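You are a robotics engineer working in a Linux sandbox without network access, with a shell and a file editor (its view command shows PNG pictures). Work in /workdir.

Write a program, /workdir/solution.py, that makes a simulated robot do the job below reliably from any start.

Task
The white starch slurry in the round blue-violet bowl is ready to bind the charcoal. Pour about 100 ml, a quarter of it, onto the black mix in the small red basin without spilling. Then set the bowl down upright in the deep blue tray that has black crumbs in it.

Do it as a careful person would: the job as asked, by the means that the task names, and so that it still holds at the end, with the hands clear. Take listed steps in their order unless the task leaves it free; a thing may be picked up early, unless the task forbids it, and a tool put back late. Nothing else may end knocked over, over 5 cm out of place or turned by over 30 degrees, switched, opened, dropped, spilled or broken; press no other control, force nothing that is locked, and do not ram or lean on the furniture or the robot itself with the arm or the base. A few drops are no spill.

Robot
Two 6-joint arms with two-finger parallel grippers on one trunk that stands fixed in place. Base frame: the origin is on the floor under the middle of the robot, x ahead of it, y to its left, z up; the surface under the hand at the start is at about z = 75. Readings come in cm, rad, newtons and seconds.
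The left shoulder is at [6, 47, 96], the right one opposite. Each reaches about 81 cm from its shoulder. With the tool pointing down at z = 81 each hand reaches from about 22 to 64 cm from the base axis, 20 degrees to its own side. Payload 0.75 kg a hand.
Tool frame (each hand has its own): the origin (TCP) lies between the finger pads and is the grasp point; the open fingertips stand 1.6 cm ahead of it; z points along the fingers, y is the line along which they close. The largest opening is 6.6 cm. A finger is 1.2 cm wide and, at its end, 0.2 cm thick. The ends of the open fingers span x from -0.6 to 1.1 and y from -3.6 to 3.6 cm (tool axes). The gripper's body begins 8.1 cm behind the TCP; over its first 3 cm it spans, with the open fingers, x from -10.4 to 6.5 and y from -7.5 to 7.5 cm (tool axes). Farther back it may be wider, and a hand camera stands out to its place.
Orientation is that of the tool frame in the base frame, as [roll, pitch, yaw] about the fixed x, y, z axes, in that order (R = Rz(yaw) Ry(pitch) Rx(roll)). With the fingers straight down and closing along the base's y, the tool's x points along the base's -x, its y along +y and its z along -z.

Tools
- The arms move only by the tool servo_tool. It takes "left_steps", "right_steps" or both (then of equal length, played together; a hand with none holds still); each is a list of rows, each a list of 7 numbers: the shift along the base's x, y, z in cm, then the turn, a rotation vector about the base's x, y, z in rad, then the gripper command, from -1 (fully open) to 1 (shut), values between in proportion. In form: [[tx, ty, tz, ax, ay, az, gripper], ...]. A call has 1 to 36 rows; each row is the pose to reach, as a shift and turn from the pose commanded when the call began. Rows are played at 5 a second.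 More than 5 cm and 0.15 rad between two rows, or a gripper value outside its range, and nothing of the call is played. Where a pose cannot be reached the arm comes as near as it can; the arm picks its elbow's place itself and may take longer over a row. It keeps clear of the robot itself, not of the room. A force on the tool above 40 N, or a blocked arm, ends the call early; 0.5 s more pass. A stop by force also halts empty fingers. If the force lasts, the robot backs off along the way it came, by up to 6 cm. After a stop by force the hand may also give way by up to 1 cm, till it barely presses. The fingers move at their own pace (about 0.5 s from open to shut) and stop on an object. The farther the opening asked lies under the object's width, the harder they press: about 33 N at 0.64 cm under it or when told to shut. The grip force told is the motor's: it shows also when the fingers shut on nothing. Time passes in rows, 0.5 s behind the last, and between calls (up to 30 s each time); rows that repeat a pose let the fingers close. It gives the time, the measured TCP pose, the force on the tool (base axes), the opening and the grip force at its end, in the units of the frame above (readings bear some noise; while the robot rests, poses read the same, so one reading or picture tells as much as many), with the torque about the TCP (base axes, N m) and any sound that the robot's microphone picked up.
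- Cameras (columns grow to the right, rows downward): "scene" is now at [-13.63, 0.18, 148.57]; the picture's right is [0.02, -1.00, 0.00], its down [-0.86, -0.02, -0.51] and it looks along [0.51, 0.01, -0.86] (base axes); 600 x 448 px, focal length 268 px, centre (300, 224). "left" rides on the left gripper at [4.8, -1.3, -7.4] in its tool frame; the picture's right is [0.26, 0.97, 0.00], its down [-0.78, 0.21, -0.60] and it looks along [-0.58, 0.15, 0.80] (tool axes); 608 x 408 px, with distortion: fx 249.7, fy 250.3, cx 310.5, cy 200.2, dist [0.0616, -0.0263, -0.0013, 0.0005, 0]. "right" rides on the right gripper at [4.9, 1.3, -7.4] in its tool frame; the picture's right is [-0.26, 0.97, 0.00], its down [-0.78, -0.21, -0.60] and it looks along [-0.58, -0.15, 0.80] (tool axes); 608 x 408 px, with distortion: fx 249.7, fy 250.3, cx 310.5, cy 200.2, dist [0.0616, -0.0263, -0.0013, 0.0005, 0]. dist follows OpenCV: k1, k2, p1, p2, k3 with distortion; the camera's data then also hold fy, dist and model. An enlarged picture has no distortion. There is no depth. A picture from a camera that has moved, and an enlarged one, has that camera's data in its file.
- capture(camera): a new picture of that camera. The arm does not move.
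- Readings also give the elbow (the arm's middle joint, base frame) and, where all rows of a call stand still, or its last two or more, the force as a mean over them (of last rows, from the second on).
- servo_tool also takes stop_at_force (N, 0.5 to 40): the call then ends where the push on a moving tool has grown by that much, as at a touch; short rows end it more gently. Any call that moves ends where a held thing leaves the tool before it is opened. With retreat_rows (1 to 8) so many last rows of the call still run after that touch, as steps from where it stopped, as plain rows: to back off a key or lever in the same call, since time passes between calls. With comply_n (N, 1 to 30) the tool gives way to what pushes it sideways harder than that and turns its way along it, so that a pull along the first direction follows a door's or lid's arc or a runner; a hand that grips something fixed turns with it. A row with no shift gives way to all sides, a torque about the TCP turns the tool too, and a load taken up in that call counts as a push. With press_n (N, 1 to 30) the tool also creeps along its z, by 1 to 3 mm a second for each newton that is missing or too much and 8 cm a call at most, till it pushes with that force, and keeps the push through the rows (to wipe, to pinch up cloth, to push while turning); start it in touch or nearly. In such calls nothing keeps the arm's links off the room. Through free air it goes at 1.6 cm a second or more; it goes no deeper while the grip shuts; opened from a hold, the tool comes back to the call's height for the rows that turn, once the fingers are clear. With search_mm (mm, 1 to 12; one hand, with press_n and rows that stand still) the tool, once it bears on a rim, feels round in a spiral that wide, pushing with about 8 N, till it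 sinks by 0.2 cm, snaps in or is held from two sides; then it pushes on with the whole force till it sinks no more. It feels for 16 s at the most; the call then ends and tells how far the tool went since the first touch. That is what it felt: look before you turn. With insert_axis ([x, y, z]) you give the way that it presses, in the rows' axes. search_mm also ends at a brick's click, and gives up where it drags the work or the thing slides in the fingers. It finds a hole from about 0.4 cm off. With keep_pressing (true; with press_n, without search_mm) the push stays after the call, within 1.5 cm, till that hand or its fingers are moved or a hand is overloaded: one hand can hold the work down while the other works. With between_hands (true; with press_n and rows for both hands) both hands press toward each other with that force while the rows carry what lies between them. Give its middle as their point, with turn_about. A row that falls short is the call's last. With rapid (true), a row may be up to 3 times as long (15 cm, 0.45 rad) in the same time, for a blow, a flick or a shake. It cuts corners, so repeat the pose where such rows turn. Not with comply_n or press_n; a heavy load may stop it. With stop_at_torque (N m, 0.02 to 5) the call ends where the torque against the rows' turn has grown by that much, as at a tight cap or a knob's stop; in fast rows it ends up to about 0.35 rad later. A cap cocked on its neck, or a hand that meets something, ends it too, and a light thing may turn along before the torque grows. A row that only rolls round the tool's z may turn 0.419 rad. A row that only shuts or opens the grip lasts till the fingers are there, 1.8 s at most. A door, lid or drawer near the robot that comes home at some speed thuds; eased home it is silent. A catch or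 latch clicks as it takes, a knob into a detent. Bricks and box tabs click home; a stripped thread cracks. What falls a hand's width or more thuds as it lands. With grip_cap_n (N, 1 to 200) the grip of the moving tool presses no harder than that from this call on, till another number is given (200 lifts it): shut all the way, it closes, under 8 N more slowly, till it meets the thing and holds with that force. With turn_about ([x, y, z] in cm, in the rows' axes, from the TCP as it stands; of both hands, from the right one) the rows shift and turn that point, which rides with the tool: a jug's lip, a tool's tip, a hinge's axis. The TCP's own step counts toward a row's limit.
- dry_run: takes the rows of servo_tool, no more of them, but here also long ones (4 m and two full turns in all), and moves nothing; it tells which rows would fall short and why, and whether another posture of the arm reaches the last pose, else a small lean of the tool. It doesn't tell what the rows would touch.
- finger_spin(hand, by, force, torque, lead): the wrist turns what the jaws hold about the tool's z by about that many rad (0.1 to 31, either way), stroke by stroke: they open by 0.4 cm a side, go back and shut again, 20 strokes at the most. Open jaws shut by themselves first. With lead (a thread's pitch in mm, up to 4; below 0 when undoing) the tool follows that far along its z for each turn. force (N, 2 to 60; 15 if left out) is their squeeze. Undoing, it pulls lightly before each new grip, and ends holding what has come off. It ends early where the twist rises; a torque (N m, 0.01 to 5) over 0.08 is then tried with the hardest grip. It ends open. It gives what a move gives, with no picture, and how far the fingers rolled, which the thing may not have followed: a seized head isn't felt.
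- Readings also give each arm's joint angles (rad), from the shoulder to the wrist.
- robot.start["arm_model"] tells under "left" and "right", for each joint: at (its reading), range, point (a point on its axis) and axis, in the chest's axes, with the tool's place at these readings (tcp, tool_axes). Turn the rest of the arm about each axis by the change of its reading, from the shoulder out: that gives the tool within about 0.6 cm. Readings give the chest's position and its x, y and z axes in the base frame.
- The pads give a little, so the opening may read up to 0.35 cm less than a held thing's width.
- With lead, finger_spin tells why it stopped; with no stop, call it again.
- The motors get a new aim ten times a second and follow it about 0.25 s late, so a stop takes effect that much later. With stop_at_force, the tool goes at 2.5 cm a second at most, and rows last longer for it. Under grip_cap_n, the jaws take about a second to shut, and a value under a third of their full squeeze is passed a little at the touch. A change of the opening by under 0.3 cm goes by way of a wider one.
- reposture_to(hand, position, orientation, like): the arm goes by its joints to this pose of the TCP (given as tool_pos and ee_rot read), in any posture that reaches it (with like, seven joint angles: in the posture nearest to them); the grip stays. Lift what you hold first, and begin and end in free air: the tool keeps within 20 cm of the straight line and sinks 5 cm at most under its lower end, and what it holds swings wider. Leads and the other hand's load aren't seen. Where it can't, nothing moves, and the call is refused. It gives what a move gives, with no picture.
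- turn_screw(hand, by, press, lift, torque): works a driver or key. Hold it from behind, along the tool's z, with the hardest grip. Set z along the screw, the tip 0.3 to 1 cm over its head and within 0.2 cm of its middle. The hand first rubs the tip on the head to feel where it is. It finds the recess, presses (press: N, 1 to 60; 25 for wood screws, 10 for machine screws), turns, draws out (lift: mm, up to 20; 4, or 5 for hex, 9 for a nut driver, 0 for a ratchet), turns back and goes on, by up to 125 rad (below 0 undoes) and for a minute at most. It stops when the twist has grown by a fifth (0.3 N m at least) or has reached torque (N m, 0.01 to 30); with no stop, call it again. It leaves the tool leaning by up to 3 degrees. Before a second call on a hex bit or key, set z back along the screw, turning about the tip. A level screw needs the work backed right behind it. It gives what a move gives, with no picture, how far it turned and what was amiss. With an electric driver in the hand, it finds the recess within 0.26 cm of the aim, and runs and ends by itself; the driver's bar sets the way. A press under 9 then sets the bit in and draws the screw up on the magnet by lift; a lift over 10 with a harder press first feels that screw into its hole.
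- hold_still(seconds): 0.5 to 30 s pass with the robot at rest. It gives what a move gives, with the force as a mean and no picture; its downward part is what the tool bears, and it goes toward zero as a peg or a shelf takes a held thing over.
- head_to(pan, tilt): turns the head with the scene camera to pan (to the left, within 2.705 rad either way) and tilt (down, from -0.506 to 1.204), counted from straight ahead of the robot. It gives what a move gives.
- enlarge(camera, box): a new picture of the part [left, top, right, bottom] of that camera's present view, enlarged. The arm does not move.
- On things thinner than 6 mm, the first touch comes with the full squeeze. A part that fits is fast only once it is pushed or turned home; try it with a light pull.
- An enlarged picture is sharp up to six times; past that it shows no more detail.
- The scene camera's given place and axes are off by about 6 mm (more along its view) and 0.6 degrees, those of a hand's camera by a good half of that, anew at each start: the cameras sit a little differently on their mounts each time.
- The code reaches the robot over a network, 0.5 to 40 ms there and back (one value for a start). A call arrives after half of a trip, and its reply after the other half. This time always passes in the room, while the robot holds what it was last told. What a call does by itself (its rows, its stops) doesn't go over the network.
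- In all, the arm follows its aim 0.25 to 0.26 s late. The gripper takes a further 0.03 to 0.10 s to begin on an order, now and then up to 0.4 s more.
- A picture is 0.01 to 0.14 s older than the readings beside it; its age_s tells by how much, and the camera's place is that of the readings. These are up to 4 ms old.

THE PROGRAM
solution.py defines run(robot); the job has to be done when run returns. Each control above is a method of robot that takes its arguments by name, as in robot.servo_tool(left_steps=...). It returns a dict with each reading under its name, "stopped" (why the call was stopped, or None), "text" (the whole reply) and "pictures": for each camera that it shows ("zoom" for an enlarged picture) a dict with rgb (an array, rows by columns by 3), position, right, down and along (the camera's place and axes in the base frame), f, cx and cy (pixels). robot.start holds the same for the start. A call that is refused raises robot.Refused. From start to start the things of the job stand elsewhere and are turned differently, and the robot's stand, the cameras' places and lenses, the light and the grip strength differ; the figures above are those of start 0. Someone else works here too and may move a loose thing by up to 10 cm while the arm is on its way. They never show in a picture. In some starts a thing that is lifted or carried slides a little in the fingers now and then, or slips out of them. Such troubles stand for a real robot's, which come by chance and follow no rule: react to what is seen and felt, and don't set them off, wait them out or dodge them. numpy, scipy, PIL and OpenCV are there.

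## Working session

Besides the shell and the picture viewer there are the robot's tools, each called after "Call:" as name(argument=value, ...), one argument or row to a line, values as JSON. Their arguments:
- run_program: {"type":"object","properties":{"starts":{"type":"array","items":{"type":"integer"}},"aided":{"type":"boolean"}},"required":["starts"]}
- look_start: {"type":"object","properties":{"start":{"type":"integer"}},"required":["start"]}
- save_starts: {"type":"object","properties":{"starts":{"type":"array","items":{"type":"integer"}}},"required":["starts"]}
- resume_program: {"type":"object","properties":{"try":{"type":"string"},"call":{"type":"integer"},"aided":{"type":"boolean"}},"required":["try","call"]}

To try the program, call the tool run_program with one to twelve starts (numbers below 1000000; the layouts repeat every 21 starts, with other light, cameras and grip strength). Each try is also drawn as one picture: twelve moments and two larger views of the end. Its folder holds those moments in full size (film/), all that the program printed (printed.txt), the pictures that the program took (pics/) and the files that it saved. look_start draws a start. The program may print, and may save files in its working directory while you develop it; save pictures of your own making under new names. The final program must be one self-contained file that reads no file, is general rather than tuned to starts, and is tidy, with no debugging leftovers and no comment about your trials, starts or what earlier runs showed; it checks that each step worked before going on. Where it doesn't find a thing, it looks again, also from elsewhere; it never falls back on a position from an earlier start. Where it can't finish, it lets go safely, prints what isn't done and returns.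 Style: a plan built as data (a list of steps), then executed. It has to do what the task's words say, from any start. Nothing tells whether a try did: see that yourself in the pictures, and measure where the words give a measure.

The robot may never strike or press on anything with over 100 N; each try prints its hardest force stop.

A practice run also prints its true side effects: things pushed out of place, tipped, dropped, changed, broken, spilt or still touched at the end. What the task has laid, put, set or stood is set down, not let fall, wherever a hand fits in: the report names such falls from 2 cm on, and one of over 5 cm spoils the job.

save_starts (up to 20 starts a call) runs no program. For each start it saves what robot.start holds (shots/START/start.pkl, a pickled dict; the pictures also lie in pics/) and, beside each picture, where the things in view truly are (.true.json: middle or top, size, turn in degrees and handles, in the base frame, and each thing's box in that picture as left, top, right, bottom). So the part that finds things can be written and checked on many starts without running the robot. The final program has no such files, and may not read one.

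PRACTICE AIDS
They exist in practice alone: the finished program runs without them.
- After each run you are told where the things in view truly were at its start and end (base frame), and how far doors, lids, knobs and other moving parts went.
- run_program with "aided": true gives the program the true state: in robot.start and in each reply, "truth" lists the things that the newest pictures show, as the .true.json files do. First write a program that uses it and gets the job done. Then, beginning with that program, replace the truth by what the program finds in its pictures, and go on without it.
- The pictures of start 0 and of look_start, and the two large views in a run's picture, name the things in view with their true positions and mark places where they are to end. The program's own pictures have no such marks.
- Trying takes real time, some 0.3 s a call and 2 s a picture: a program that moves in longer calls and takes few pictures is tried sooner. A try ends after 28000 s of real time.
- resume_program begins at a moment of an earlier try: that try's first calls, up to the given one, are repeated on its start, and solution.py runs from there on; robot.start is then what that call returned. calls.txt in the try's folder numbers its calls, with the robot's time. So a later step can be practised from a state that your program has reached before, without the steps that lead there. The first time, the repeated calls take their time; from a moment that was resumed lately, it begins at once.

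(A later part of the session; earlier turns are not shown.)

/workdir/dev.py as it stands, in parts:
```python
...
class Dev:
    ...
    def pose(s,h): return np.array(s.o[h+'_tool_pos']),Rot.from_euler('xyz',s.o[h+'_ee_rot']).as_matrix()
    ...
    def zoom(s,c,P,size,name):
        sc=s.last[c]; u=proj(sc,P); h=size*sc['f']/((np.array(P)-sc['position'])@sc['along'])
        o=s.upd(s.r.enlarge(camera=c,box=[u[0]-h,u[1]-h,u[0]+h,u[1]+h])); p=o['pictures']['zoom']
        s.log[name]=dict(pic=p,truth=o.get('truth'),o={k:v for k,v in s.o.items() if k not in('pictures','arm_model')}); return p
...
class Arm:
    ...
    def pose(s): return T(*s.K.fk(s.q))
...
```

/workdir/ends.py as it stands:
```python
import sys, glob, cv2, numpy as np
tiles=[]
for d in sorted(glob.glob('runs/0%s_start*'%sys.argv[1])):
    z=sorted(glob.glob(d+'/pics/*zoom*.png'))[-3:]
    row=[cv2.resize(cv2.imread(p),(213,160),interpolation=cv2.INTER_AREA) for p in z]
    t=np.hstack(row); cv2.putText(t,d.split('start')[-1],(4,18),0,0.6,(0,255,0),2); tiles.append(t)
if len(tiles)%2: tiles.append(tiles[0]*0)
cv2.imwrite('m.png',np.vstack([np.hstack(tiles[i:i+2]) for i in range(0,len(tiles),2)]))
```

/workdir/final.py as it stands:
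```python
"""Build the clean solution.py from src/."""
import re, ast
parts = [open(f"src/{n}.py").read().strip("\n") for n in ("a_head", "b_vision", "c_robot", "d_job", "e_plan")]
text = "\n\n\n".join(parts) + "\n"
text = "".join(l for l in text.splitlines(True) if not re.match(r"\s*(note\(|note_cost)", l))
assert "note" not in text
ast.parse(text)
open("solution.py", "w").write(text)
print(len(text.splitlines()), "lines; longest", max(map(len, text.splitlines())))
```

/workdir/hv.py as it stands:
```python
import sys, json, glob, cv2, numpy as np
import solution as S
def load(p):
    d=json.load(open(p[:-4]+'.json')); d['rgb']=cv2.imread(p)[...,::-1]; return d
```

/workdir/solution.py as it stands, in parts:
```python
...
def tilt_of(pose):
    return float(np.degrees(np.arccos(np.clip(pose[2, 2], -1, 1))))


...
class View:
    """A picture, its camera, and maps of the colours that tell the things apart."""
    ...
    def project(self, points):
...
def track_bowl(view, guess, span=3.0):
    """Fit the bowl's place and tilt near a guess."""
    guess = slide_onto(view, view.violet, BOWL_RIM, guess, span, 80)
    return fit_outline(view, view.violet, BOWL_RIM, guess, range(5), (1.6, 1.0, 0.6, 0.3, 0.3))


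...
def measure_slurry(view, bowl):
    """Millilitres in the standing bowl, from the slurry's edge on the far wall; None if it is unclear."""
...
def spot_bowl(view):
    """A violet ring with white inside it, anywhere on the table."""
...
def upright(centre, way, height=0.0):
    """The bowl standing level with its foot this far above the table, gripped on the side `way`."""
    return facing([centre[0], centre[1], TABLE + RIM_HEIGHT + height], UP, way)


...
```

```bash
cd /workdir && python3 final.py && for s in 130 116 112; do echo == $s; grep -E "would see" runs/031_start$s/notes.txt; done; cat vol.py; python3 vol.py 31; grep -n -A40 "== pour" runs/031_start130/notes.txt | cut -c1-170 | head -60
```

```text
1158 lines; longest 126
== 130
  23.4 #14 would see [ 0.14,-0.44,-1.36] 0.47
  25.5 #17 would see [ 0.15,-0.17,-1.49] 0.48
  27.6 #20 would see [ 0.23, 0.08,-1.57] 0.5
 155.6 #128 would see [ 1.07, 0.25,-0.2 ] 0.45
 157.6 #131 would see [ 1.35, 0.17,-0.24] 0.45
 159.7 #134 would see [ 1.59, 0.02,-0.15] 0.48
== 116
  25.3 #14 would see [ 1.56,-0.16, 1.34] 0.38
  27.4 #17 would see [ 1.53,-0.33, 1.58] 0.42
  29.5 #20 would see [ 1.68,-0.5 , 1.57] 0.44
 158.4 #130 would see [-0.16, 0.32,-0.14] 0.42
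 160.4 #133 would see [-0.31, 0.25,-0.23] 0.45
 162.5 #136 would see [-0.57, 0.1 ,-0.13] 0.45
== 112
  23.6 #14 would see [1.43,0.62,0.61] 0.47
  25.7 #17 would see [1.46,0.58,0.6 ] 0.47
  27.8 #20 would see [1.48,0.49,0.63] 0.49
 149.8 #124 would see [0.56,1.25,1.55] 0.32
 151.8 #127 would see [0.4 ,1.46,1.73] 0.39
 153.9 #130 would see [0.39,1.76,1.73] 0.42
import re,glob,sys,numpy as np
rows=[]
for f in sorted(sum((glob.glob('runs/0%s_*/notes.txt'%a) for a in sys.argv[1:]),[])):
    L=open(f).read().splitlines(); lv=[]; st=None; before=[]; after=[]
    for l in L:
        m=re.search(r'level ([\d.]+) \[(.*?)\]',l)
        if m: last=float(m[1])
        m=re.search(r'stock (-?[\d.]+) (-?[\d.]+) steepest ([\d.]+)',l)
        if m:
            s=float(m[3])
            if s==0: before.append(last)
            elif st in(None,s): st=s; after.append(last)
    if after: rows.append((before[0],np.mean(after),st)); print(f.split('/')[1],before,after,st)
r=np.array(rows); pred=100+22*(r[:,2]-45.66)
print('full',r[:,0].mean(),r[:,0].std())
for w in (0,.25,.5,.75,1):
    e=400+w*(r[:,0]-400)-r[:,1]; print(w,'mean %.1f sd %.1f  vs tilt: mean %.1f sd %.1f'%(e.mean(),e.std(),(e-pred).mean(),(e-pred).std()))
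print(r[:,2].mean(), r[:,2].std())
031_start112 [393.19] [297.23] 45.54
031_start116 [395.57] [291.8] 45.99
031_start130 [399.53] [313.18] 45.66
full 396.09666666666664 2.6149484804782483
0 mean 99.3 sd 9.1  vs tilt: mean -2.3 sd 7.9
0.25 mean 98.3 sd 8.6  vs tilt: mean -3.3 sd 7.3
0.5 mean 97.3 sd 8.1  vs tilt: mean -4.2 sd 6.6
0.75 mean 96.3 sd 7.6  vs tilt: mean -5.2 sd 6.0
1 mean 95.4 sd 7.1  vs tilt: mean -6.2 sd 5.4
45.73 0.1902629759044061
42:  68.6 #56 == pour
43-  68.6 #56 goal 45.58
44-  73.0 #58 held [47.22,47.72,97.97] tilt 44.19 seen 0.74 grip [ 1.61, 8.83,-3.59] [ 3.46,-0.58] w 0.34 F -2.1 || true [49.0, 50.6, 94.5] tilt 45
45-  75.4 #60 held [47.71,47.65,97.92] tilt 45.25 seen 0.72 grip [ 1.62, 8.86,-3.54] [ 3.53,-0.78] w 0.34 F -9.3 || true [49.5, 50.5, 94.5] tilt 46
46-  77.2 #62 held [47.54,47.6 ,97.7 ] tilt 45.63 seen 0.73 grip [ 1.58, 8.86,-3.53] [ 3.58,-0.6 ] w 0.34 F -0.1 || true [49.3, 50.5, 94.3] tilt 46
47-  78.7 #64 held [47.5 ,47.58,97.66] tilt 45.59 seen 0.74 grip [ 1.57, 8.86,-3.55] [ 3.62,-0.62] w 0.34 F -0.7 || true [49.3, 50.5, 94.3] tilt 46
48-  80.2 #66 held [47.48,47.58,97.61] tilt 45.58 seen 0.74 grip [ 1.59, 8.91,-3.51] [ 3.62,-0.67] w 0.34 F -0.3 || true [49.2, 50.5, 94.2] tilt 46
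49-  81.8 #68 held [47.41,47.53,97.61] tilt 45.62 seen 0.75 grip [ 1.64, 8.92,-3.57] [ 3.59,-0.75] w 0.34 F -0.8 || true [49.2, 50.5, 94.2] tilt 46
50-  83.3 #70 held [47.35,47.5 ,97.61] tilt 45.66 seen 0.73 grip [ 1.7 , 8.94,-3.59] [ 3.55,-0.81] w 0.34 F -1.4 || true [49.2, 50.5, 94.2] tilt 46
51-  84.9 #72 held [47.37,47.51,97.54] tilt 45.63 seen 0.73 grip [ 1.68, 8.92,-3.6 ] [ 3.58,-0.75] w 0.36 F -1.5 || true [49.2, 50.5, 94.1] tilt 46
52-  86.5 #74 held [47.36,47.51,97.51] tilt 45.63 seen 0.75 grip [ 1.64, 8.9 ,-3.61] [ 3.59,-0.68] w 0.36 F -2.5 || true [49.1, 50.5, 94.1] tilt 46
53-  86.5 #74 == right the bowl
54-  89.2 #76 held [48.1 ,49.56,98.23] tilt 32.64 seen 0.79 grip [ 1.28, 8.59,-3.69] [3.1 ,0.22] w 0.36 F -6.7 || true [49.8, 51.6, 94.3] tilt 33
55-  94.0 #79 held [47.81,47.27,97.75] tilt 16.31 seen 0.77 grip [ 0.92, 8.31,-4.04] [2.8 ,1.14] w 0.35 F 0.9 || true [49.4, 48.1, 93.3] tilt 17
56-  96.8 #81 held [47.9 ,43.86,96.25] tilt 0.65 seen 0.62 grip [ 0.4 , 8.02,-4.24] [3.26,1.68] w 0.35 F 1.6 || true [49.3, 43.2, 91.8] tilt 0
57-  96.8 #81 == put the bowl back on the table
58-  96.8 #83 basin [48.11,38.21,82.8 ] 0.55
59-  96.8 #85 tray [ 41.03,-35.18, 80.95] 0.66 pipe [ 39.43,-41.18, 87.45] 0.77
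60-  96.8 #85 ways [(100, 0.33), (110, 0.48), (90, 0.77)]
61- 100.0 #87 held [46.78,36.1 ,96.58] tilt 0.78 seen 0.8 grip [ 0.62, 8.23,-4.59] [2.61,0.93] w 0.35 F -7.7 || true [48.3, 35.7, 91.9] tilt 1
62- 102.4 #89 held [46.29,29.2 ,96.53] tilt 0.93 seen 0.73 grip [ 0.47, 8.21,-4.63] [2.9 ,0.33] w 0.35 F -5.7 || true [47.7, 28.7, 91.9] tilt 1
63- 105.0 #91 held [45.62,21.9 ,96.16] tilt 0.41 seen 0.75 grip [ 0.25, 8.24,-4.55] [ 3.18,-0.14] w 0.35 F -5.4 || true [46.8, 21.4, 91.6] tilt 0
64- 107.5 #93 held [45.11,14.49,96.24] tilt 0.56 seen 0.76 grip [ 0.17, 8.22,-4.55] [ 3.04,-0.79] w 0.35 F -7.1 || true [46.2, 14.0, 91.8] tilt 0
65- 110.1 #95 held [43.82, 7.07,96.17] tilt 0.18 seen 0.74 grip [ 0.11, 8.29,-4.54] [ 3.16,-1.37] w 0.35 F -7.3 || true [44.7, 6.6, 91.7] tilt 0
66- 112.7 #97 held [42.8 ,-0.3 ,96.22] tilt 0.79 seen 0.74 grip [ 0.15, 8.32,-4.56] [ 3.04,-2.09] w 0.35 F -2.8 || true [43.5, -0.7, 91.8] tilt 1
67- 112.7 #99 basin [48.08,38.18,82.8 ] 0.87
68- 112.7 #101 tray [ 41.06,-35.22, 80.88] 0.72 pipe [ 39.46,-41.22, 87.38] 0.74
69- 115.5 #103 held [42.81,-0.11,91.71] tilt 0.43 seen 0.78 grip [ 0.07, 8.24,-4.63] [ 2.62,-2.23] w 0.35 F 1.9 || true [43.7, -0.5, 87.2] tilt 0
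70- 117.6 #105 held [43.  , 0.14,87.97] tilt 0.47 seen 0.78 grip [-0.01, 8.25,-4.62] [ 2.45,-2.07] w 0.35 F 0.8 || true [44.0, -0.3, 83.4] tilt 0
71- 119.4 #107 held [43.08, 0.17,86.03] tilt 0.32 seen 0.8 grip [-0.03, 8.24,-4.69] [ 2.41,-2.04] w 0.35 F 1.7 || true [44.0, -0.3, 81.5] tilt 0
72- 121.0 #108 sink 0.76 1.3 || true [43.9, -0.1, 80.7] tilt 0
73- 122.5 #109 sink 0.63 5.7 || true [44.0, -0.1, 80.2] tilt 0
74- 124.0 #110 sink -0.05 12. || true [44.2, -0.3, 80.3] tilt 2
75- 124.0 #111 held [43.14, 0.25,84.89] tilt 1.45 seen 0.77 grip [-0.17, 8.13,-4.66] [ 2.22,-1.9 ] w 0.35 F 12. || true [44.2, -0.3, 80.3] tilt 2
76- 124.0 #111 == let go
77- 131.6 #114 == look over the table
78- 142.2 #119 level 313.18 [42.72, 0.53,84.93] 0.21 || true [43.9, 0.1, 80.1] tilt 0
79- 142.2 #121 basin [48.08,38.19,82.8 ] 0.87
80- 142.2 #123 tray [ 41.01,-35.15, 80.97] 0.66 pipe [ 39.41,-41.15, 87.47] 0.77
81- 142.2 #123 stock 86.58 0. steepest 45.66
82- 142.2 #123 == grip the bowl with the right hand
```

```bash
cd /workdir && cp solution.py final_v4.py && diff final_v3.py solution.py; grep -c -i "note\|truth\|_looks" solution.py
```

```text
239a240,246
> def sight_bowl(view, guess):
>     """Fit the bowl where only a part of its rim shows: the best fit from several heights and leans about a guess."""
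>     starts = [frame(height * UP, turn("xy", lean))
>               for height in (0, -1.5, 1.5) for lean in ((0, 0), (5, 0), (-5, 0), (0, 5), (0, -5))]
>     return max((track_bowl(view, guess @ start, 4.5) for start in starts), key=lambda sighting: sighting.seen)
> 
> 
842a850,859
>     def look_from_hand(self, bowl):
>         """The bowl's pose by the hand's camera, which takes out the arm's own errors; if need be, from farther off."""
>         for distance in (0, 3, 6):
>             self.body.move(self.arm, back(bowl @ LOOKOUTS[self.arm.side], distance), 10)
>             self.check_bowl_stayed()
>             near, seen = sight_bowl(self.body.hand_view(self.arm), bowl)
>             if seen > 0.28 and tilt_of(near) < 12 and np.linalg.norm(near[:3, 3] - bowl[:3, 3]) < 6:
>                 return facing(near[:3, 3], near[:3, 2], bowl[:3, 1])
>         raise Trouble("the hand's camera does not find the bowl")
> 
852,857c869
<         body.move(arm, bowl @ LOOKOUTS[side], 10)
<         self.check_bowl_stayed()
<         near, seen = track_bowl(body.hand_view(arm), bowl, 4.5)
<         if seen < 0.25 or tilt_of(near) > 12:
<             raise Trouble("the hand's camera does not find the bowl")
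<         tool = facing(near[:3, 3], near[:3, 2], ways[0]) @ grip
---
>         tool = self.look_from_hand(bowl) @ grip
1114c1126
<     if not job.holding() or failures > 5:
---
>     if not job.holding() or job.arm.load is None or failures > 5:
0
```

Call:
run_program(
  starts=[136,137,138,139,140,141,142,143,144,145,146,147],
)

```text
start 136: the program ran to its end; ended at 210 s after 176 calls; force stops 0; side effects: none; picture: runs/032_start136/film.png
truly, at the start (base frame, cm): purple mixing bowl middle [45.4, 0.5, 80.1], turned 166.0 degrees; red basin middle [48.0, 33.7, 79.1], turned 86.0 degrees; blue tray top [38.9, -41.7, 75.4], turned 69.0 degrees; deep blue tray middle [38.9, -41.7, 78.0], turned 69.0 degrees; steel pipe mould middle [36.3, -47.4, 81.2], turned 172.0 degrees
truly, at the end (base frame, cm): purple mixing bowl middle [45.0, -35.9, 80.5], turned 169.0 degrees; red basin middle [48.0, 33.7, 79.1], turned 86.0 degrees; blue tray top [38.9, -41.7, 75.4], turned 69.0 degrees; steel pipe mould middle [36.3, -47.4, 81.2], turned 172.0 degrees; low brown carton middle [43.3, 67.5, 79.7], turned 90.0 degrees; deep blue tray middle [38.9, -41.7, 78.0], turned 69.0 degrees
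Done: about 96 ml poured, and the bowl stands in the tray.

start 137: the program ran to its end; ended at 216 s after 178 calls; force stops 0; side effects: none; picture: runs/032_start137/film.png
truly, at the start (base frame, cm): purple mixing bowl middle [52.9, -3.8, 80.1], turned 180.0 degrees; red basin middle [56.0, 30.6, 79.1], turned 129.0 degrees; blue tray top [49.0, -46.1, 75.4], turned 154.0 degrees; deep blue tray middle [49.0, -46.1, 78.0], turned 154.0 degrees; steel pipe mould middle [54.4, -49.3, 81.2], turned -104.0 degrees
truly, at the end (base frame, cm): purple mixing bowl middle [43.6, -39.3, 80.5], turned 161.0 degrees; red basin middle [56.0, 30.6, 79.1], turned 129.0 degrees; blue tray top [49.0, -46.1, 75.4], turned 154.0 degrees; low brown carton middle [48.3, 62.5, 79.7], turned 90.0 degrees
Done: about 96 ml poured, and the bowl stands in the tray.

start 138: the program ran to its end; ended at 334 s after 280 calls; force stops 0; side effects: none; picture: runs/032_start138/film.png
truly, at the start (base frame, cm): purple mixing bowl middle [38.0, 1.6, 80.1], turned 110.0 degrees; red basin middle [59.7, 30.7, 79.1], turned 106.0 degrees; blue tray top [48.7, -42.8, 75.4], turned 166.0 degrees; deep blue tray middle [48.7, -42.8, 78.0], turned 166.0 degrees; steel pipe mould middle [54.7, -44.8, 81.2], turned -92.0 degrees
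truly, at the end (base frame, cm): purple mixing bowl middle [41.3, -37.6, 80.5], turned 70.0 degrees; red basin middle [59.7, 30.7, 79.1], turned 106.0 degrees; blue tray top [48.7, -42.8, 75.4], turned 166.0 degrees; low brown carton middle [48.3, 67.5, 79.7], turned 90.0 degrees
Done: about 105 ml poured, and the bowl stands in the tray.

start 139: the program ran to its end; ended at 206 s after 171 calls; force stops 0; side effects: none; picture: runs/032_start139/film.png
truly, at the start (base frame, cm): purple mixing bowl middle [40.8, -4.9, 80.1], turned 168.0 degrees; red basin middle [48.2, 26.4, 79.1], turned 61.0 degrees; blue tray top [45.3, -42.2, 75.4], turned -93.0 degrees; steel pipe mould middle [46.1, -35.9, 81.2], turned 10.0 degrees; deep blue tray middle [45.3, -42.2, 78.0], turned -93.0 degrees
truly, at the end (base frame, cm): purple mixing bowl middle [41.9, -50.5, 80.5], turned -143.0 degrees; red basin middle [48.2, 26.4, 79.1], turned 61.0 degrees; blue tray top [45.3, -42.2, 75.4], turned -93.0 degrees; low brown carton middle [43.3, 62.5, 79.7], turned 90.0 degrees
Done: about 96 ml poured, and the bowl stands in the tray.

start 140: the program ran to its end; ended at 264 s after 203 calls; force stops 0; side effects: none; picture: runs/032_start140/film.png
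truly, at the start (base frame, cm): purple mixing bowl middle [47.6, 5.8, 80.1], turned 47.0 degrees; red basin middle [54.2, 34.2, 79.1], turned 177.0 degrees; blue tray top [45.2, -39.0, 75.4], turned 52.0 degrees
truly, at the end (base frame, cm): purple mixing bowl middle [52.7, -35.0, 80.5], turned 5.0 degrees; red basin middle [54.2, 34.2, 79.1], turned 177.0 degrees; blue tray top [45.2, -39.0, 75.4], turned 52.0 degrees; steel pipe mould middle [41.0, -43.7, 81.2], turned 154.0 degrees; low brown carton middle [48.3, 67.5, 79.7], turned 90.0 degrees
Could not lift the bowl: the bowl has slid in the fingers.
Done: about 97 ml poured, and the bowl stands in the tray.

start 141: the program ran to its end; ended at 211 s after 174 calls; force stops 0; side effects: none; picture: runs/032_start141/film.png
truly, at the start (base frame, cm): purple mixing bowl middle [49.2, -0.7, 80.1], turned -2.0 degrees; red basin middle [53.5, 23.2, 79.1], turned 4.0 degrees; blue tray top [39.3, -37.7, 75.4], turned 96.0 degrees; steel pipe mould middle [39.5, -44.0, 81.2], turned -162.0 degrees; deep blue tray middle [39.3, -37.7, 78.0], turned 96.0 degrees
truly, at the end (base frame, cm): purple mixing bowl middle [41.8, -29.3, 80.5], turned 44.0 degrees; red basin middle [53.5, 23.2, 79.1], turned 4.0 degrees; blue tray top [39.3, -37.7, 75.4], turned 96.0 degrees; steel pipe mould middle [39.5, -44.0, 81.2], turned -162.0 degrees; low brown carton middle [48.3, 62.5, 79.7], turned 90.0 degrees; deep blue tray middle [39.3, -37.7, 78.0], turned 96.0 degrees
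Done: about 104 ml poured, and the bowl stands in the tray.

start 142: the program ran to its end; ended at 268 s after 212 calls; force stops 0; side effects: none; picture: runs/032_start142/film.png
truly, at the start (base frame, cm): purple mixing bowl middle [48.5, 12.1, 80.1], turned -28.0 degrees; red basin middle [51.4, 41.6, 79.1], turned 58.0 degrees; blue tray top [45.0, -34.1, 75.4], turned 151.0 degrees; deep blue tray middle [45.0, -34.1, 78.0], turned 151.0 degrees
truly, at the end (base frame, cm): purple mixing bowl middle [39.9, -27.1, 80.5], turned -32.0 degrees; red basin middle [51.4, 41.6, 79.1], turned 58.0 degrees; blue tray top [45.0, -34.1, 75.4], turned 151.0 degrees; low brown carton middle [43.3, 72.5, 79.7], turned 90.0 degrees
Could not set the bowl in the tray: the bowl has slid in the fingers.
Done: about 94 ml poured, and the bowl stands in the tray.

start 143: the program ran to its end; ended at 210 s after 177 calls; force stops 0; side effects: none; picture: runs/032_start143/film.png
truly, at the start (base frame, cm): purple mixing bowl middle [47.0, -3.0, 80.1], turned 90.0 degrees; red basin middle [48.0, 21.4, 79.1], turned -9.0 degrees; blue tray top [48.4, -40.4, 75.4], turned 117.0 degrees; deep blue tray middle [48.4, -40.4, 78.0], turned 117.0 degrees; steel pipe mould middle [50.9, -46.2, 81.2], turned -140.0 degrees
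truly, at the end (base frame, cm): purple mixing bowl middle [47.6, -31.7, 80.5], turned 72.0 degrees; red basin middle [48.0, 21.4, 79.1], turned -9.0 degrees; blue tray top [48.4, -40.4, 75.4], turned 117.0 degrees; low brown carton middle [43.3, 62.5, 79.7], turned 90.0 degrees
Done: about 101 ml poured, and the bowl stands in the tray.

start 144: the program ran to its end; ended at 210 s after 174 calls; force stops 0; side effects: none; picture: runs/032_start144/film.png
truly, at the start (base frame, cm): purple mixing bowl middle [34.3, 1.5, 80.1], turned -1.0 degrees; red basin middle [49.1, 28.1, 79.1], turned 65.0 degrees; blue tray top [43.7, -37.6, 75.4], turned -172.0 degrees; steel pipe mould middle [50.0, -37.2, 81.2], turned -70.0 degrees; deep blue tray middle [43.7, -37.6, 78.0], turned -172.0 degrees
truly, at the end (base frame, cm): purple mixing bowl middle [36.1, -35.8, 80.7], turned -16.0 degrees; red basin middle [49.1, 28.1, 79.1], turned 65.0 degrees; blue tray top [43.7, -37.6, 75.4], turned -172.0 degrees; low brown carton middle [43.3, 62.5, 79.7], turned 90.0 degrees
Could not set the bowl in the tray: the bowl has slid in the fingers.
Done: about 94 ml poured, and the bowl stands in the tray.

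start 145: the program ran to its end; ended at 206 s after 170 calls; force stops 0; side effects: none; picture: runs/032_start145/film.png
truly, at the start (base frame, cm): purple mixing bowl middle [36.4, 0.8, 80.1], turned 169.0 degrees; red basin middle [50.6, 30.9, 79.1], turned 116.0 degrees; blue tray top [43.8, -32.3, 75.4], turned 180.0 degrees; deep blue tray middle [43.8, -32.3, 78.0], turned 180.0 degrees; steel pipe mould middle [50.1, -32.8, 81.2], turned -78.0 degrees
truly, at the end (base frame, cm): purple mixing bowl middle [35.8, -28.9, 80.5], turned 154.0 degrees; red basin middle [50.6, 30.9, 79.1], turned 116.0 degrees; blue tray top [43.8, -32.3, 75.4], turned 180.0 degrees; low brown carton middle [43.3, 67.5, 79.7], turned 90.0 degrees
Done: about 98 ml poured, and the bowl stands in the tray.

start 146: the program ran to its end; ended at 321 s after 243 calls; force stops 0; side effects: none; picture: runs/032_start146/film.png
truly, at the start (base frame, cm): purple mixing bowl middle [46.6, -1.1, 80.1], turned 97.0 degrees; red basin middle [53.0, 30.2, 79.1], turned -131.0 degrees; blue tray top [43.4, -37.4, 75.4], turned -178.0 degrees; steel pipe mould middle [49.7, -37.6, 81.2], turned -75.0 degrees; deep blue tray middle [43.4, -37.4, 78.0], turned -178.0 degrees
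truly, at the end (base frame, cm): purple mixing bowl middle [35.3, -34.2, 80.5], turned 93.0 degrees; red basin middle [53.0, 30.2, 79.1], turned -131.0 degrees; blue tray top [43.4, -37.4, 75.4], turned -178.0 degrees; low brown carton middle [43.3, 67.5, 79.7], turned 90.0 degrees
Could not lift the bowl: the bowl has slid in the fingers.
Could not lift the bowl: the bowl has slid in the fingers.
Done: about 99 ml poured, and the bowl stands in the tray.

start 147: the program ran to its end; ended at 387 s after 281 calls; force stops 0; side effects: none; picture: runs/032_start147/film.png
truly, at the start (base frame, cm): purple mixing bowl middle [33.8, 11.3, 80.1], turned -173.0 degrees; red basin middle [50.7, 35.3, 79.1], turned -10.0 degrees; blue tray top [38.9, -30.4, 75.4], turned 99.0 degrees; deep blue tray middle [38.9, -30.4, 78.0], turned 99.0 degrees; steel pipe mould middle [39.5, -36.7, 81.2], turned -158.0 degrees
truly, at the end (base frame, cm): purple mixing bowl middle [41.5, -21.3, 80.5], turned -108.0 degrees; red basin middle [50.7, 35.3, 79.1], turned -10.0 degrees; blue tray top [38.9, -30.4, 75.4], turned 99.0 degrees; steel pipe mould middle [39.5, -36.7, 81.2], turned -158.0 degrees; low brown carton middle [43.3, 77.5, 79.7], turned 90.0 degrees
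Could not lift the bowl: the bowl has slid in the fingers.
Could not set the bowl in the tray: the bowl has slid in the fingers.
Could not set the bowl in the tray: the bowl has slid in the fingers.
Done: about 102 ml poured, and the bowl stands in the tray.
```

```bash
cd /workdir && cmp solution.py final_v4.py && python3 ends.py 32 && python3 - <<'E'
import glob,cv2,numpy as np
from hv import *
for s in (144,138):
    d=f'runs/032_start{s}/pics/'
    sc=sorted(glob.glob(d+'*scene.png')); z=sorted(glob.glob(d+'*zoom.png'))
    mount=None
    for p in sc[1:]:
        n=int(p.split('/')[-1][:3]); q=d+'%03d_zoom.png'%(n+1)
        if q not in z: continue
        g=S.spot_bowl(S.View(load(p),np.eye(4) if mount is None else mount))
        if g.seen<0.3 or abs(S.View(load(q)).project(g.pose[:3,3]-S.UP)-S.View(load(q)).size/2).max()>25: continue
        v=S.View(load(q),np.eye(4) if mount is None else mount); b,seen=S.track_bowl(v,g.pose)
        if seen<0.9: continue
        lv=S.measure_slurry(v,b)
        if mount is None: mount=np.linalg.inv(v.camera)@S.upright(b[:3,3],b[:3,1])@np.linalg.inv(b)@v.camera
        print(s,n,b[:3,3].round(1),'tilt %.1f seen %.2f'%(S.tilt_of(b),seen),lv and round(lv))
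z=sorted(glob.glob('runs/032_start144/pics/*zoom.png'))
ims=[cv2.resize(cv2.imread(p),(600,448)) for p in (z[-5],z[-4],z[-3],z[-1])]
cv2.imwrite('m2.png',np.vstack([np.hstack(ims[:2]),np.hstack(ims[2:])]))
E
```

```text
144 5 [35.2  1.5 84.1] tilt 0.6 seen 0.97 392
144 125 [34.9  0.9 84.8] tilt 0.0 seen 0.96 302
138 5 [37.7  1.9 84.4] tilt 0.3 seen 0.98 394
138 129 [38.   2.2 84.8] tilt 0.0 seen 0.97 312
138 244 [36.9  2.2 84.8] tilt 0.1 seen 0.99 292
```

View /workdir/m.png

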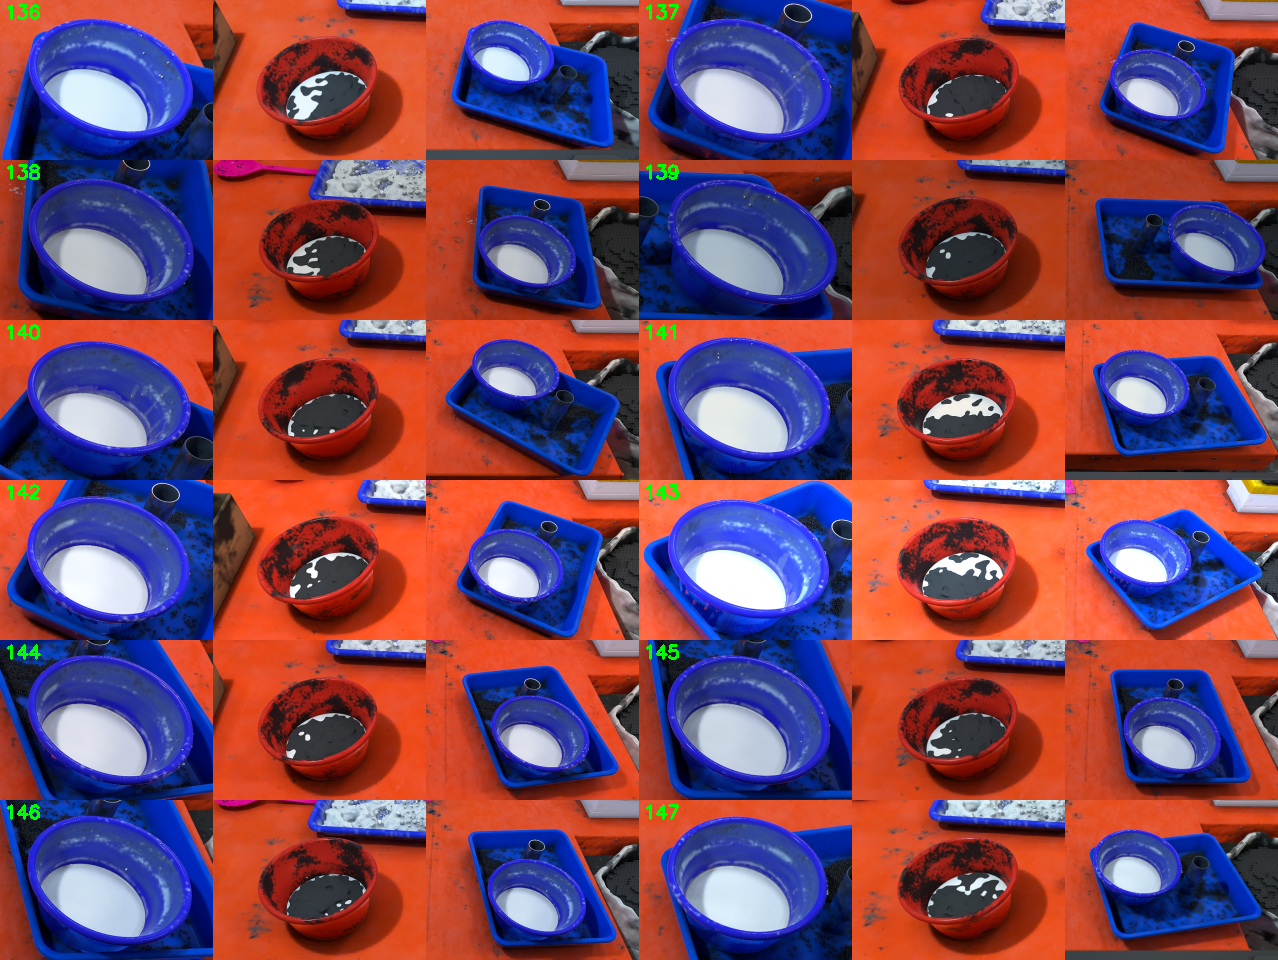

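View /workdir/m2.png

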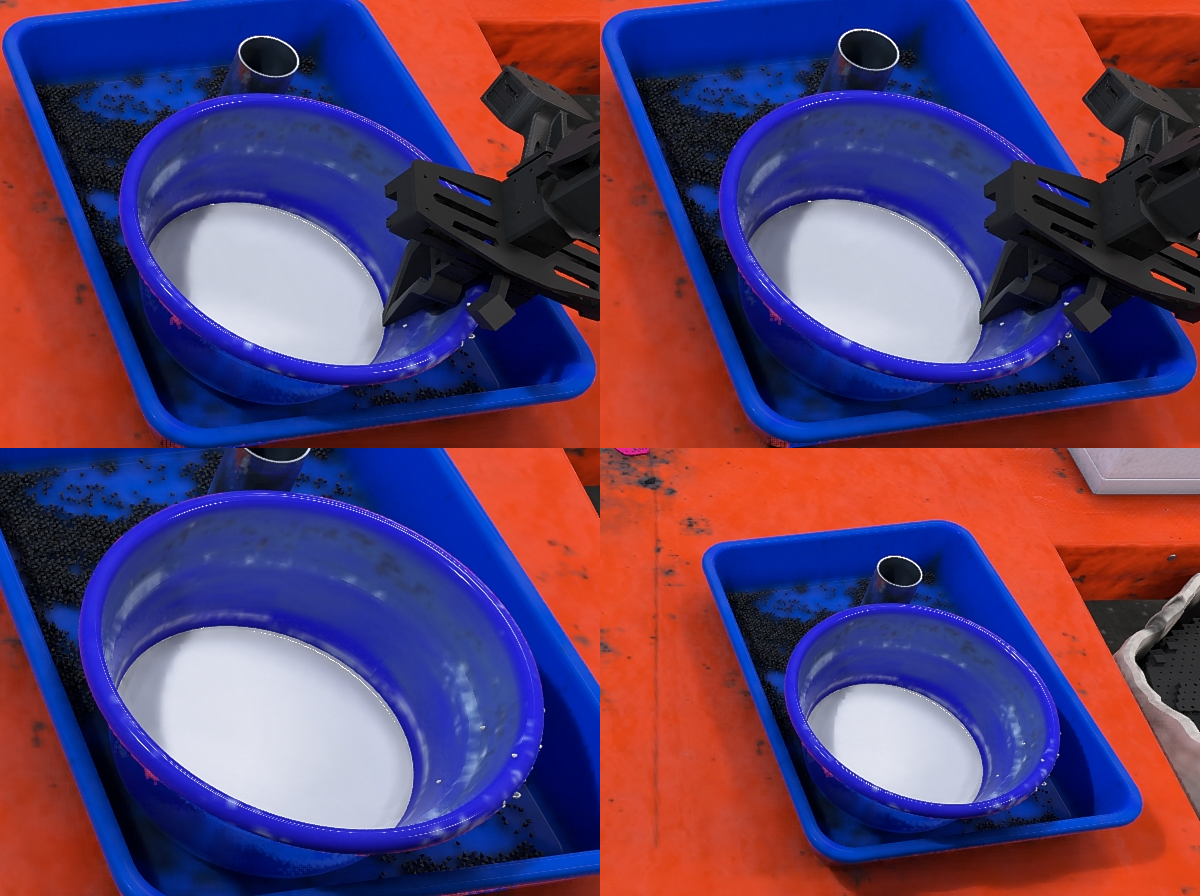

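```bash
cd /workdir && cat > endtilt.py <<'E'
from hv import *
for d in sorted(glob.glob('runs/0%s_start*/pics/'%sys.argv[1])):
    sc=sorted(glob.glob(d+'*scene.png')); z=sorted(glob.glob(d+'*zoom.png'))
    v=S.View(load(z[0])); b,_=S.track_bowl(v,S.spot_bowl(S.View(load(sc[1]))).pose); l0=S.measure_slurry(v,b)
    mount=np.linalg.inv(v.camera)@S.upright(b[:3,3],b[:3,1])@np.linalg.inv(b)@v.camera
    v=S.View(load(z[-3]),mount); b,seen=S.track_bowl(v,S.spot_bowl(S.View(load(sc[-3]),mount)).pose)
    print(d[5:-6],'end tilt %.1f seen %.2f'%(S.tilt_of(b),seen),'level %.0f -> %.0f'%(l0,S.measure_slurry(v,b) or -1))
E
python3 endtilt.py 32
```

```text
032_start136 end tilt 0.6 seen 0.88 level 399 -> 316
032_start137 end tilt 0.7 seen 0.81 level 402 -> 292
032_start138 end tilt 0.5 seen 0.78 level 394 -> 286
032_start139 end tilt 0.4 seen 0.77 level 403 -> 316
032_start140 end tilt 0.3 seen 0.93 level 398 -> 309
032_start141 end tilt 0.5 seen 0.86 level 399 -> 293
032_start142 end tilt 0.4 seen 0.74 level 394 -> 290
032_start143 end tilt 0.6 seen 0.80 level 402 -> 295
032_start144 end tilt 1.9 seen 0.80 level 392 -> 250
032_start145 end tilt 0.6 seen 0.78 level 400 -> 282
032_start146 end tilt 1.1 seen 0.83 level 401 -> 288
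032_start147 end tilt 0.9 seen 0.81 level 399 -> 317
```

Call:
run_program(
  starts=[148,149,150,151,152,153,154,155,156,157,158,159],
)

```text
start 148: the program ran to its end; ended at 216 s after 176 calls; force stops 0; side effects: none; picture: runs/033_start148/film.png
truly, at the start (base frame, cm): purple mixing bowl middle [44.6, 10.3, 80.1], turned 71.0 degrees; red basin middle [53.5, 39.6, 79.1], turned 111.0 degrees; blue tray top [47.8, -30.5, 75.4], turned 174.0 degrees; deep blue tray middle [47.8, -30.5, 78.0], turned 174.0 degrees; steel pipe mould middle [54.0, -31.6, 81.2], turned -84.0 degrees
truly, at the end (base frame, cm): purple mixing bowl middle [40.5, -26.1, 80.5], turned 73.0 degrees; red basin middle [53.5, 39.6, 79.1], turned 111.0 degrees; blue tray top [47.8, -30.5, 75.4], turned 174.0 degrees; low brown carton middle [43.3, 77.5, 79.7], turned 90.0 degrees
Done: about 97 ml poured, and the bowl stands in the tray.

start 149: the program ran to its end; ended at 213 s after 177 calls; force stops 0; side effects: none; picture: runs/033_start149/film.png
truly, at the start (base frame, cm): purple mixing bowl middle [41.4, 5.5, 80.1], turned -168.0 degrees; red basin middle [50.5, 37.4, 79.1], turned 162.0 degrees; blue tray top [44.9, -37.9, 75.4], turned 38.0 degrees; steel pipe mould middle [39.7, -41.5, 81.2], turned 141.0 degrees; deep blue tray middle [44.9, -37.9, 78.0], turned 38.0 degrees
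truly, at the end (base frame, cm): purple mixing bowl middle [53.4, -35.8, 80.5], turned -160.0 degrees; red basin middle [50.5, 37.4, 79.1], turned 162.0 degrees; blue tray top [44.9, -37.9, 75.4], turned 38.0 degrees; low brown carton middle [43.3, 67.5, 79.7], turned 90.0 degrees; steel pipe mould middle [39.7, -41.4, 81.2], turned 141.0 degrees
Done: about 99 ml poured, and the bowl stands in the tray.

start 150: the program ran to its end; ended at 215 s after 181 calls; force stops 0; side effects: none; picture: runs/033_start150/film.png
truly, at the start (base frame, cm): purple mixing bowl middle [52.0, -3.0, 80.1], turned 90.0 degrees; red basin middle [56.4, 20.8, 79.1], turned 73.0 degrees; blue tray top [44.5, -35.1, 75.4], turned 167.0 degrees; steel pipe mould middle [50.5, -37.0, 81.2], turned -91.0 degrees; deep blue tray middle [44.5, -35.1, 78.0], turned 167.0 degrees
truly, at the end (base frame, cm): purple mixing bowl middle [37.2, -30.0, 80.5], turned 67.0 degrees; red basin middle [56.4, 20.8, 79.1], turned 73.0 degrees; blue tray top [44.5, -35.1, 75.4], turned 167.0 degrees; low brown carton middle [48.3, 62.5, 79.7], turned 90.0 degrees
Done: about 111 ml poured, and the bowl stands in the tray.

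start 151: the program ran to its end; ended at 212 s after 173 calls; force stops 0; side effects: none; picture: runs/033_start151/film.png
truly, at the start (base frame, cm): purple mixing bowl middle [47.0, 2.0, 80.1], turned 90.0 degrees; red basin middle [49.7, 37.8, 79.1], turned -53.0 degrees; blue tray top [41.9, -35.7, 75.4], turned 79.0 degrees; deep blue tray middle [41.9, -35.7, 78.0], turned 79.0 degrees; steel pipe mould middle [40.3, -41.8, 81.2], turned -178.0 degrees
truly, at the end (base frame, cm): purple mixing bowl middle [46.7, -28.4, 80.5], turned 147.0 degrees; red basin middle [49.7, 37.8, 79.1], turned -53.0 degrees; blue tray top [41.9, -35.7, 75.4], turned 80.0 degrees; steel pipe mould middle [40.3, -41.8, 81.2], turned -178.0 degrees; low brown carton middle [43.3, 67.5, 79.7], turned 90.0 degrees
Done: about 106 ml poured, and the bowl stands in the tray.

start 152: the program ran to its end; ended at 205 s after 172 calls; force stops 0; side effects: none; picture: runs/033_start152/film.png
truly, at the start (base frame, cm): purple mixing bowl middle [43.6, 6.4, 80.1], turned 92.0 degrees; red basin middle [53.0, 29.6, 79.1], turned -6.0 degrees; blue tray top [43.1, -32.0, 75.4], turned -161.0 degrees; steel pipe mould middle [49.2, -30.4, 81.2], turned -59.0 degrees; deep blue tray middle [43.1, -32.0, 78.0], turned -161.0 degrees
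truly, at the end (base frame, cm): purple mixing bowl middle [34.4, -31.4, 80.5], turned 40.0 degrees; red basin middle [53.0, 29.6, 79.1], turned -6.0 degrees; blue tray top [43.1, -32.0, 75.4], turned -161.0 degrees; low brown carton middle [43.3, 72.5, 79.7], turned 90.0 degrees
Done: about 106 ml poured, and the bowl stands in the tray.

start 153: the program ran to its end; ended at 263 s after 205 calls; force stops 0; side effects: none; picture: runs/033_start153/film.png
truly, at the start (base frame, cm): purple mixing bowl middle [48.5, -0.9, 80.1], turned -172.0 degrees; red basin middle [57.5, 33.9, 79.1], turned -41.0 degrees; blue tray top [44.5, -38.7, 75.4], turned 95.0 degrees; deep blue tray middle [44.5, -38.7, 78.0], turned 95.0 degrees; steel pipe mould middle [44.6, -45.0, 81.2], turned -163.0 degrees
truly, at the end (base frame, cm): purple mixing bowl middle [47.6, -30.0, 80.5], turned -129.0 degrees; red basin middle [57.5, 33.9, 79.1], turned -41.0 degrees; steel pipe mould middle [44.6, -45.0, 81.2], turned -163.0 degrees; low brown carton middle [48.3, 67.5, 79.7], turned 90.0 degrees
Could not lift the bowl: the bowl has slid in the fingers.
Done: about 99 ml poured, and the bowl stands in the tray.

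start 154: the program ran to its end; ended at 210 s after 172 calls; force stops 0; side effects: none; picture: runs/033_start154/film.png
truly, at the start (base frame, cm): purple mixing bowl middle [38.8, 6.4, 80.1], turned -2.0 degrees; red basin middle [49.4, 35.4, 79.1], turned -10.0 degrees; blue tray top [46.0, -38.5, 75.4], turned -131.0 degrees; steel pipe mould middle [50.4, -34.0, 81.2], turned -28.0 degrees; deep blue tray middle [46.0, -38.5, 78.0], turned -131.0 degrees
truly, at the end (base frame, cm): purple mixing bowl middle [38.1, -42.4, 80.5], turned 33.0 degrees; red basin middle [49.4, 35.4, 79.1], turned -10.0 degrees; blue tray top [46.0, -38.5, 75.4], turned -131.0 degrees; low brown carton middle [43.3, 67.5, 79.7], turned 90.0 degrees
Done: about 101 ml poured, and the bowl stands in the tray.

start 155: the program ran to its end; ended at 208 s after 169 calls; force stops 0; side effects: none; picture: runs/033_start155/film.png
truly, at the start (base frame, cm): purple mixing bowl middle [49.7, 2.5, 80.1], turned 97.0 degrees; red basin middle [58.4, 28.0, 79.1], turned 92.0 degrees; blue tray top [51.7, -32.5, 75.4], turned -97.0 degrees; steel pipe mould middle [53.0, -26.3, 81.2], turned 5.0 degrees
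truly, at the end (base frame, cm): purple mixing bowl middle [47.9, -40.2, 80.6], turned 122.0 degrees; red basin middle [58.4, 28.0, 79.1], turned 92.0 degrees; blue tray top [51.7, -32.5, 75.4], turned -97.0 degrees; low brown carton middle [48.3, 67.5, 79.7], turned 90.0 degrees
Done: about 107 ml poured, and the bowl stands in the tray.

start 156: the program ran to its end; ended at 211 s after 175 calls; force stops 0; side effects: none; picture: runs/033_start156/film.png
truly, at the start (base frame, cm): purple mixing bowl middle [42.4, 8.3, 80.1], turned 114.0 degrees; red basin middle [53.8, 39.9, 79.1], turned -14.0 degrees; blue tray top [45.3, -33.8, 75.4], turned 53.0 degrees; steel pipe mould middle [41.2, -38.6, 81.2], turned 156.0 degrees; deep blue tray middle [45.3, -33.8, 78.0], turned 53.0 degrees
truly, at the end (base frame, cm): purple mixing bowl middle [53.5, -29.5, 80.5], turned 139.0 degrees; red basin middle [53.8, 39.9, 79.1], turned -14.0 degrees; blue tray top [45.3, -33.8, 75.4], turned 53.0 degrees; steel pipe mould middle [41.2, -38.6, 81.2], turned 156.0 degrees
Done: about 93 ml poured, and the bowl stands in the tray.

start 157: the program ran to its end; ended at 330 s after 251 calls; force stops 0; side effects: none; picture: runs/033_start157/film.png
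truly, at the start (base frame, cm): purple mixing bowl middle [45.4, 0.5, 80.1], turned 166.0 degrees; red basin middle [48.0, 33.7, 79.1], turned 86.0 degrees; blue tray top [38.9, -41.7, 75.4], turned 69.0 degrees; deep blue tray middle [38.9, -41.7, 78.0], turned 69.0 degrees; steel pipe mould middle [36.3, -47.4, 81.2], turned 172.0 degrees
truly, at the end (base frame, cm): purple mixing bowl middle [45.1, -36.0, 80.5], turned 179.0 degrees; red basin middle [48.0, 33.7, 79.1], turned 86.0 degrees; blue tray top [38.9, -41.7, 75.4], turned 69.0 degrees; steel pipe mould middle [36.3, -47.4, 81.2], turned 172.0 degrees; low brown carton middle [43.3, 67.5, 79.7], turned 90.0 degrees; deep blue tray middle [38.9, -41.7, 78.0], turned 69.0 degrees
Could not carry the bowl to the basin: the bowl has slid in the fingers.
Could not lift the bowl: the bowl has slid in the fingers.
Done: about 101 ml poured, and the bowl stands in the tray.

start 158: the program ran to its end; ended at 211 s after 181 calls; force stops 0; side effects: none; picture: runs/033_start158/film.png
truly, at the start (base frame, cm): purple mixing bowl middle [52.9, -3.8, 80.1], turned 180.0 degrees; red basin middle [56.0, 30.6, 79.1], turned 129.0 degrees; blue tray top [49.0, -46.1, 75.4], turned 154.0 degrees; deep blue tray middle [49.0, -46.1, 78.0], turned 154.0 degrees
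truly, at the end (base frame, cm): purple mixing bowl middle [43.0, -39.0, 80.5], turned 160.0 degrees; red basin middle [56.0, 30.6, 79.1], turned 129.0 degrees; blue tray top [49.0, -46.1, 75.4], turned 154.0 degrees; low brown carton middle [48.3, 62.5, 79.7], turned 90.0 degrees
Done: about 103 ml poured, and the bowl stands in the tray.

start 159: the program ran to its end; ended at 207 s after 173 calls; force stops 0; side effects: none; picture: runs/033_start159/film.png
truly, at the start (base frame, cm): purple mixing bowl middle [38.0, 1.6, 80.1], turned 111.0 degrees; red basin middle [59.7, 30.7, 79.1], turned 106.0 degrees; blue tray top [48.7, -42.8, 75.4], turned 166.0 degrees; deep blue tray middle [48.7, -42.8, 78.0], turned 166.0 degrees; steel pipe mould middle [54.7, -44.7, 81.2], turned -92.0 degrees
truly, at the end (base frame, cm): purple mixing bowl middle [41.2, -37.9, 80.5], turned 77.0 degrees; red basin middle [59.7, 30.7, 79.1], turned 106.0 degrees; blue tray top [48.7, -42.8, 75.4], turned 166.0 degrees; low brown carton middle [48.3, 67.5, 79.7], turned 90.0 degrees
Done: about 99 ml poured, and the bowl stands in the tray.
```

```bash
cd /workdir && cmp solution.py final_v4.py && cmp solution.py runs/033_start159/solution.py && python3 ends.py 33 && python3 endtilt.py 33 && echo slides: && grep -c "has slid" runs/03[23]_start*/printed.txt | grep -v ":0" ; echo other: ; cat runs/03[23]_start*/printed.txt | grep -v "has slid" | grep -v "^Done" ; cat runs/03[23]_start*/printed.txt | grep -o "about [0-9]* ml" | sort -k2 -n | sed -n '1p;$p'
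```

```text
033_start148 end tilt 1.0 seen 0.77 level 396 -> 298
033_start149 end tilt 0.3 seen 0.97 level 396 -> 308
033_start150 end tilt 1.2 seen 0.75 level 401 -> 287
033_start151 end tilt 0.6 seen 0.88 level 396 -> 296
033_start152 end tilt 1.2 seen 0.84 level 399 -> 270
033_start153 end tilt 0.7 seen 0.89 level 397 -> 309
033_start154 end tilt 0.7 seen 0.77 level 393 -> 272
033_start155 end tilt 0.6 seen 0.81 level 405 -> 285
033_start156 end tilt 0.3 seen 0.95 level 397 -> 308
033_start157 end tilt 0.5 seen 0.93 level 402 -> 313
033_start158 end tilt 0.0 seen 0.82 level 398 -> 287
033_start159 end tilt 0.5 seen 0.81 level 395 -> 283
slides:
runs/032_start140/printed.txt:1
runs/032_start142/printed.txt:1
runs/032_start144/printed.txt:1
runs/032_start146/printed.txt:2
runs/032_start147/printed.txt:3
runs/033_start153/printed.txt:1
runs/033_start157/printed.txt:2
other:
about 93 ml
about 111 ml
```

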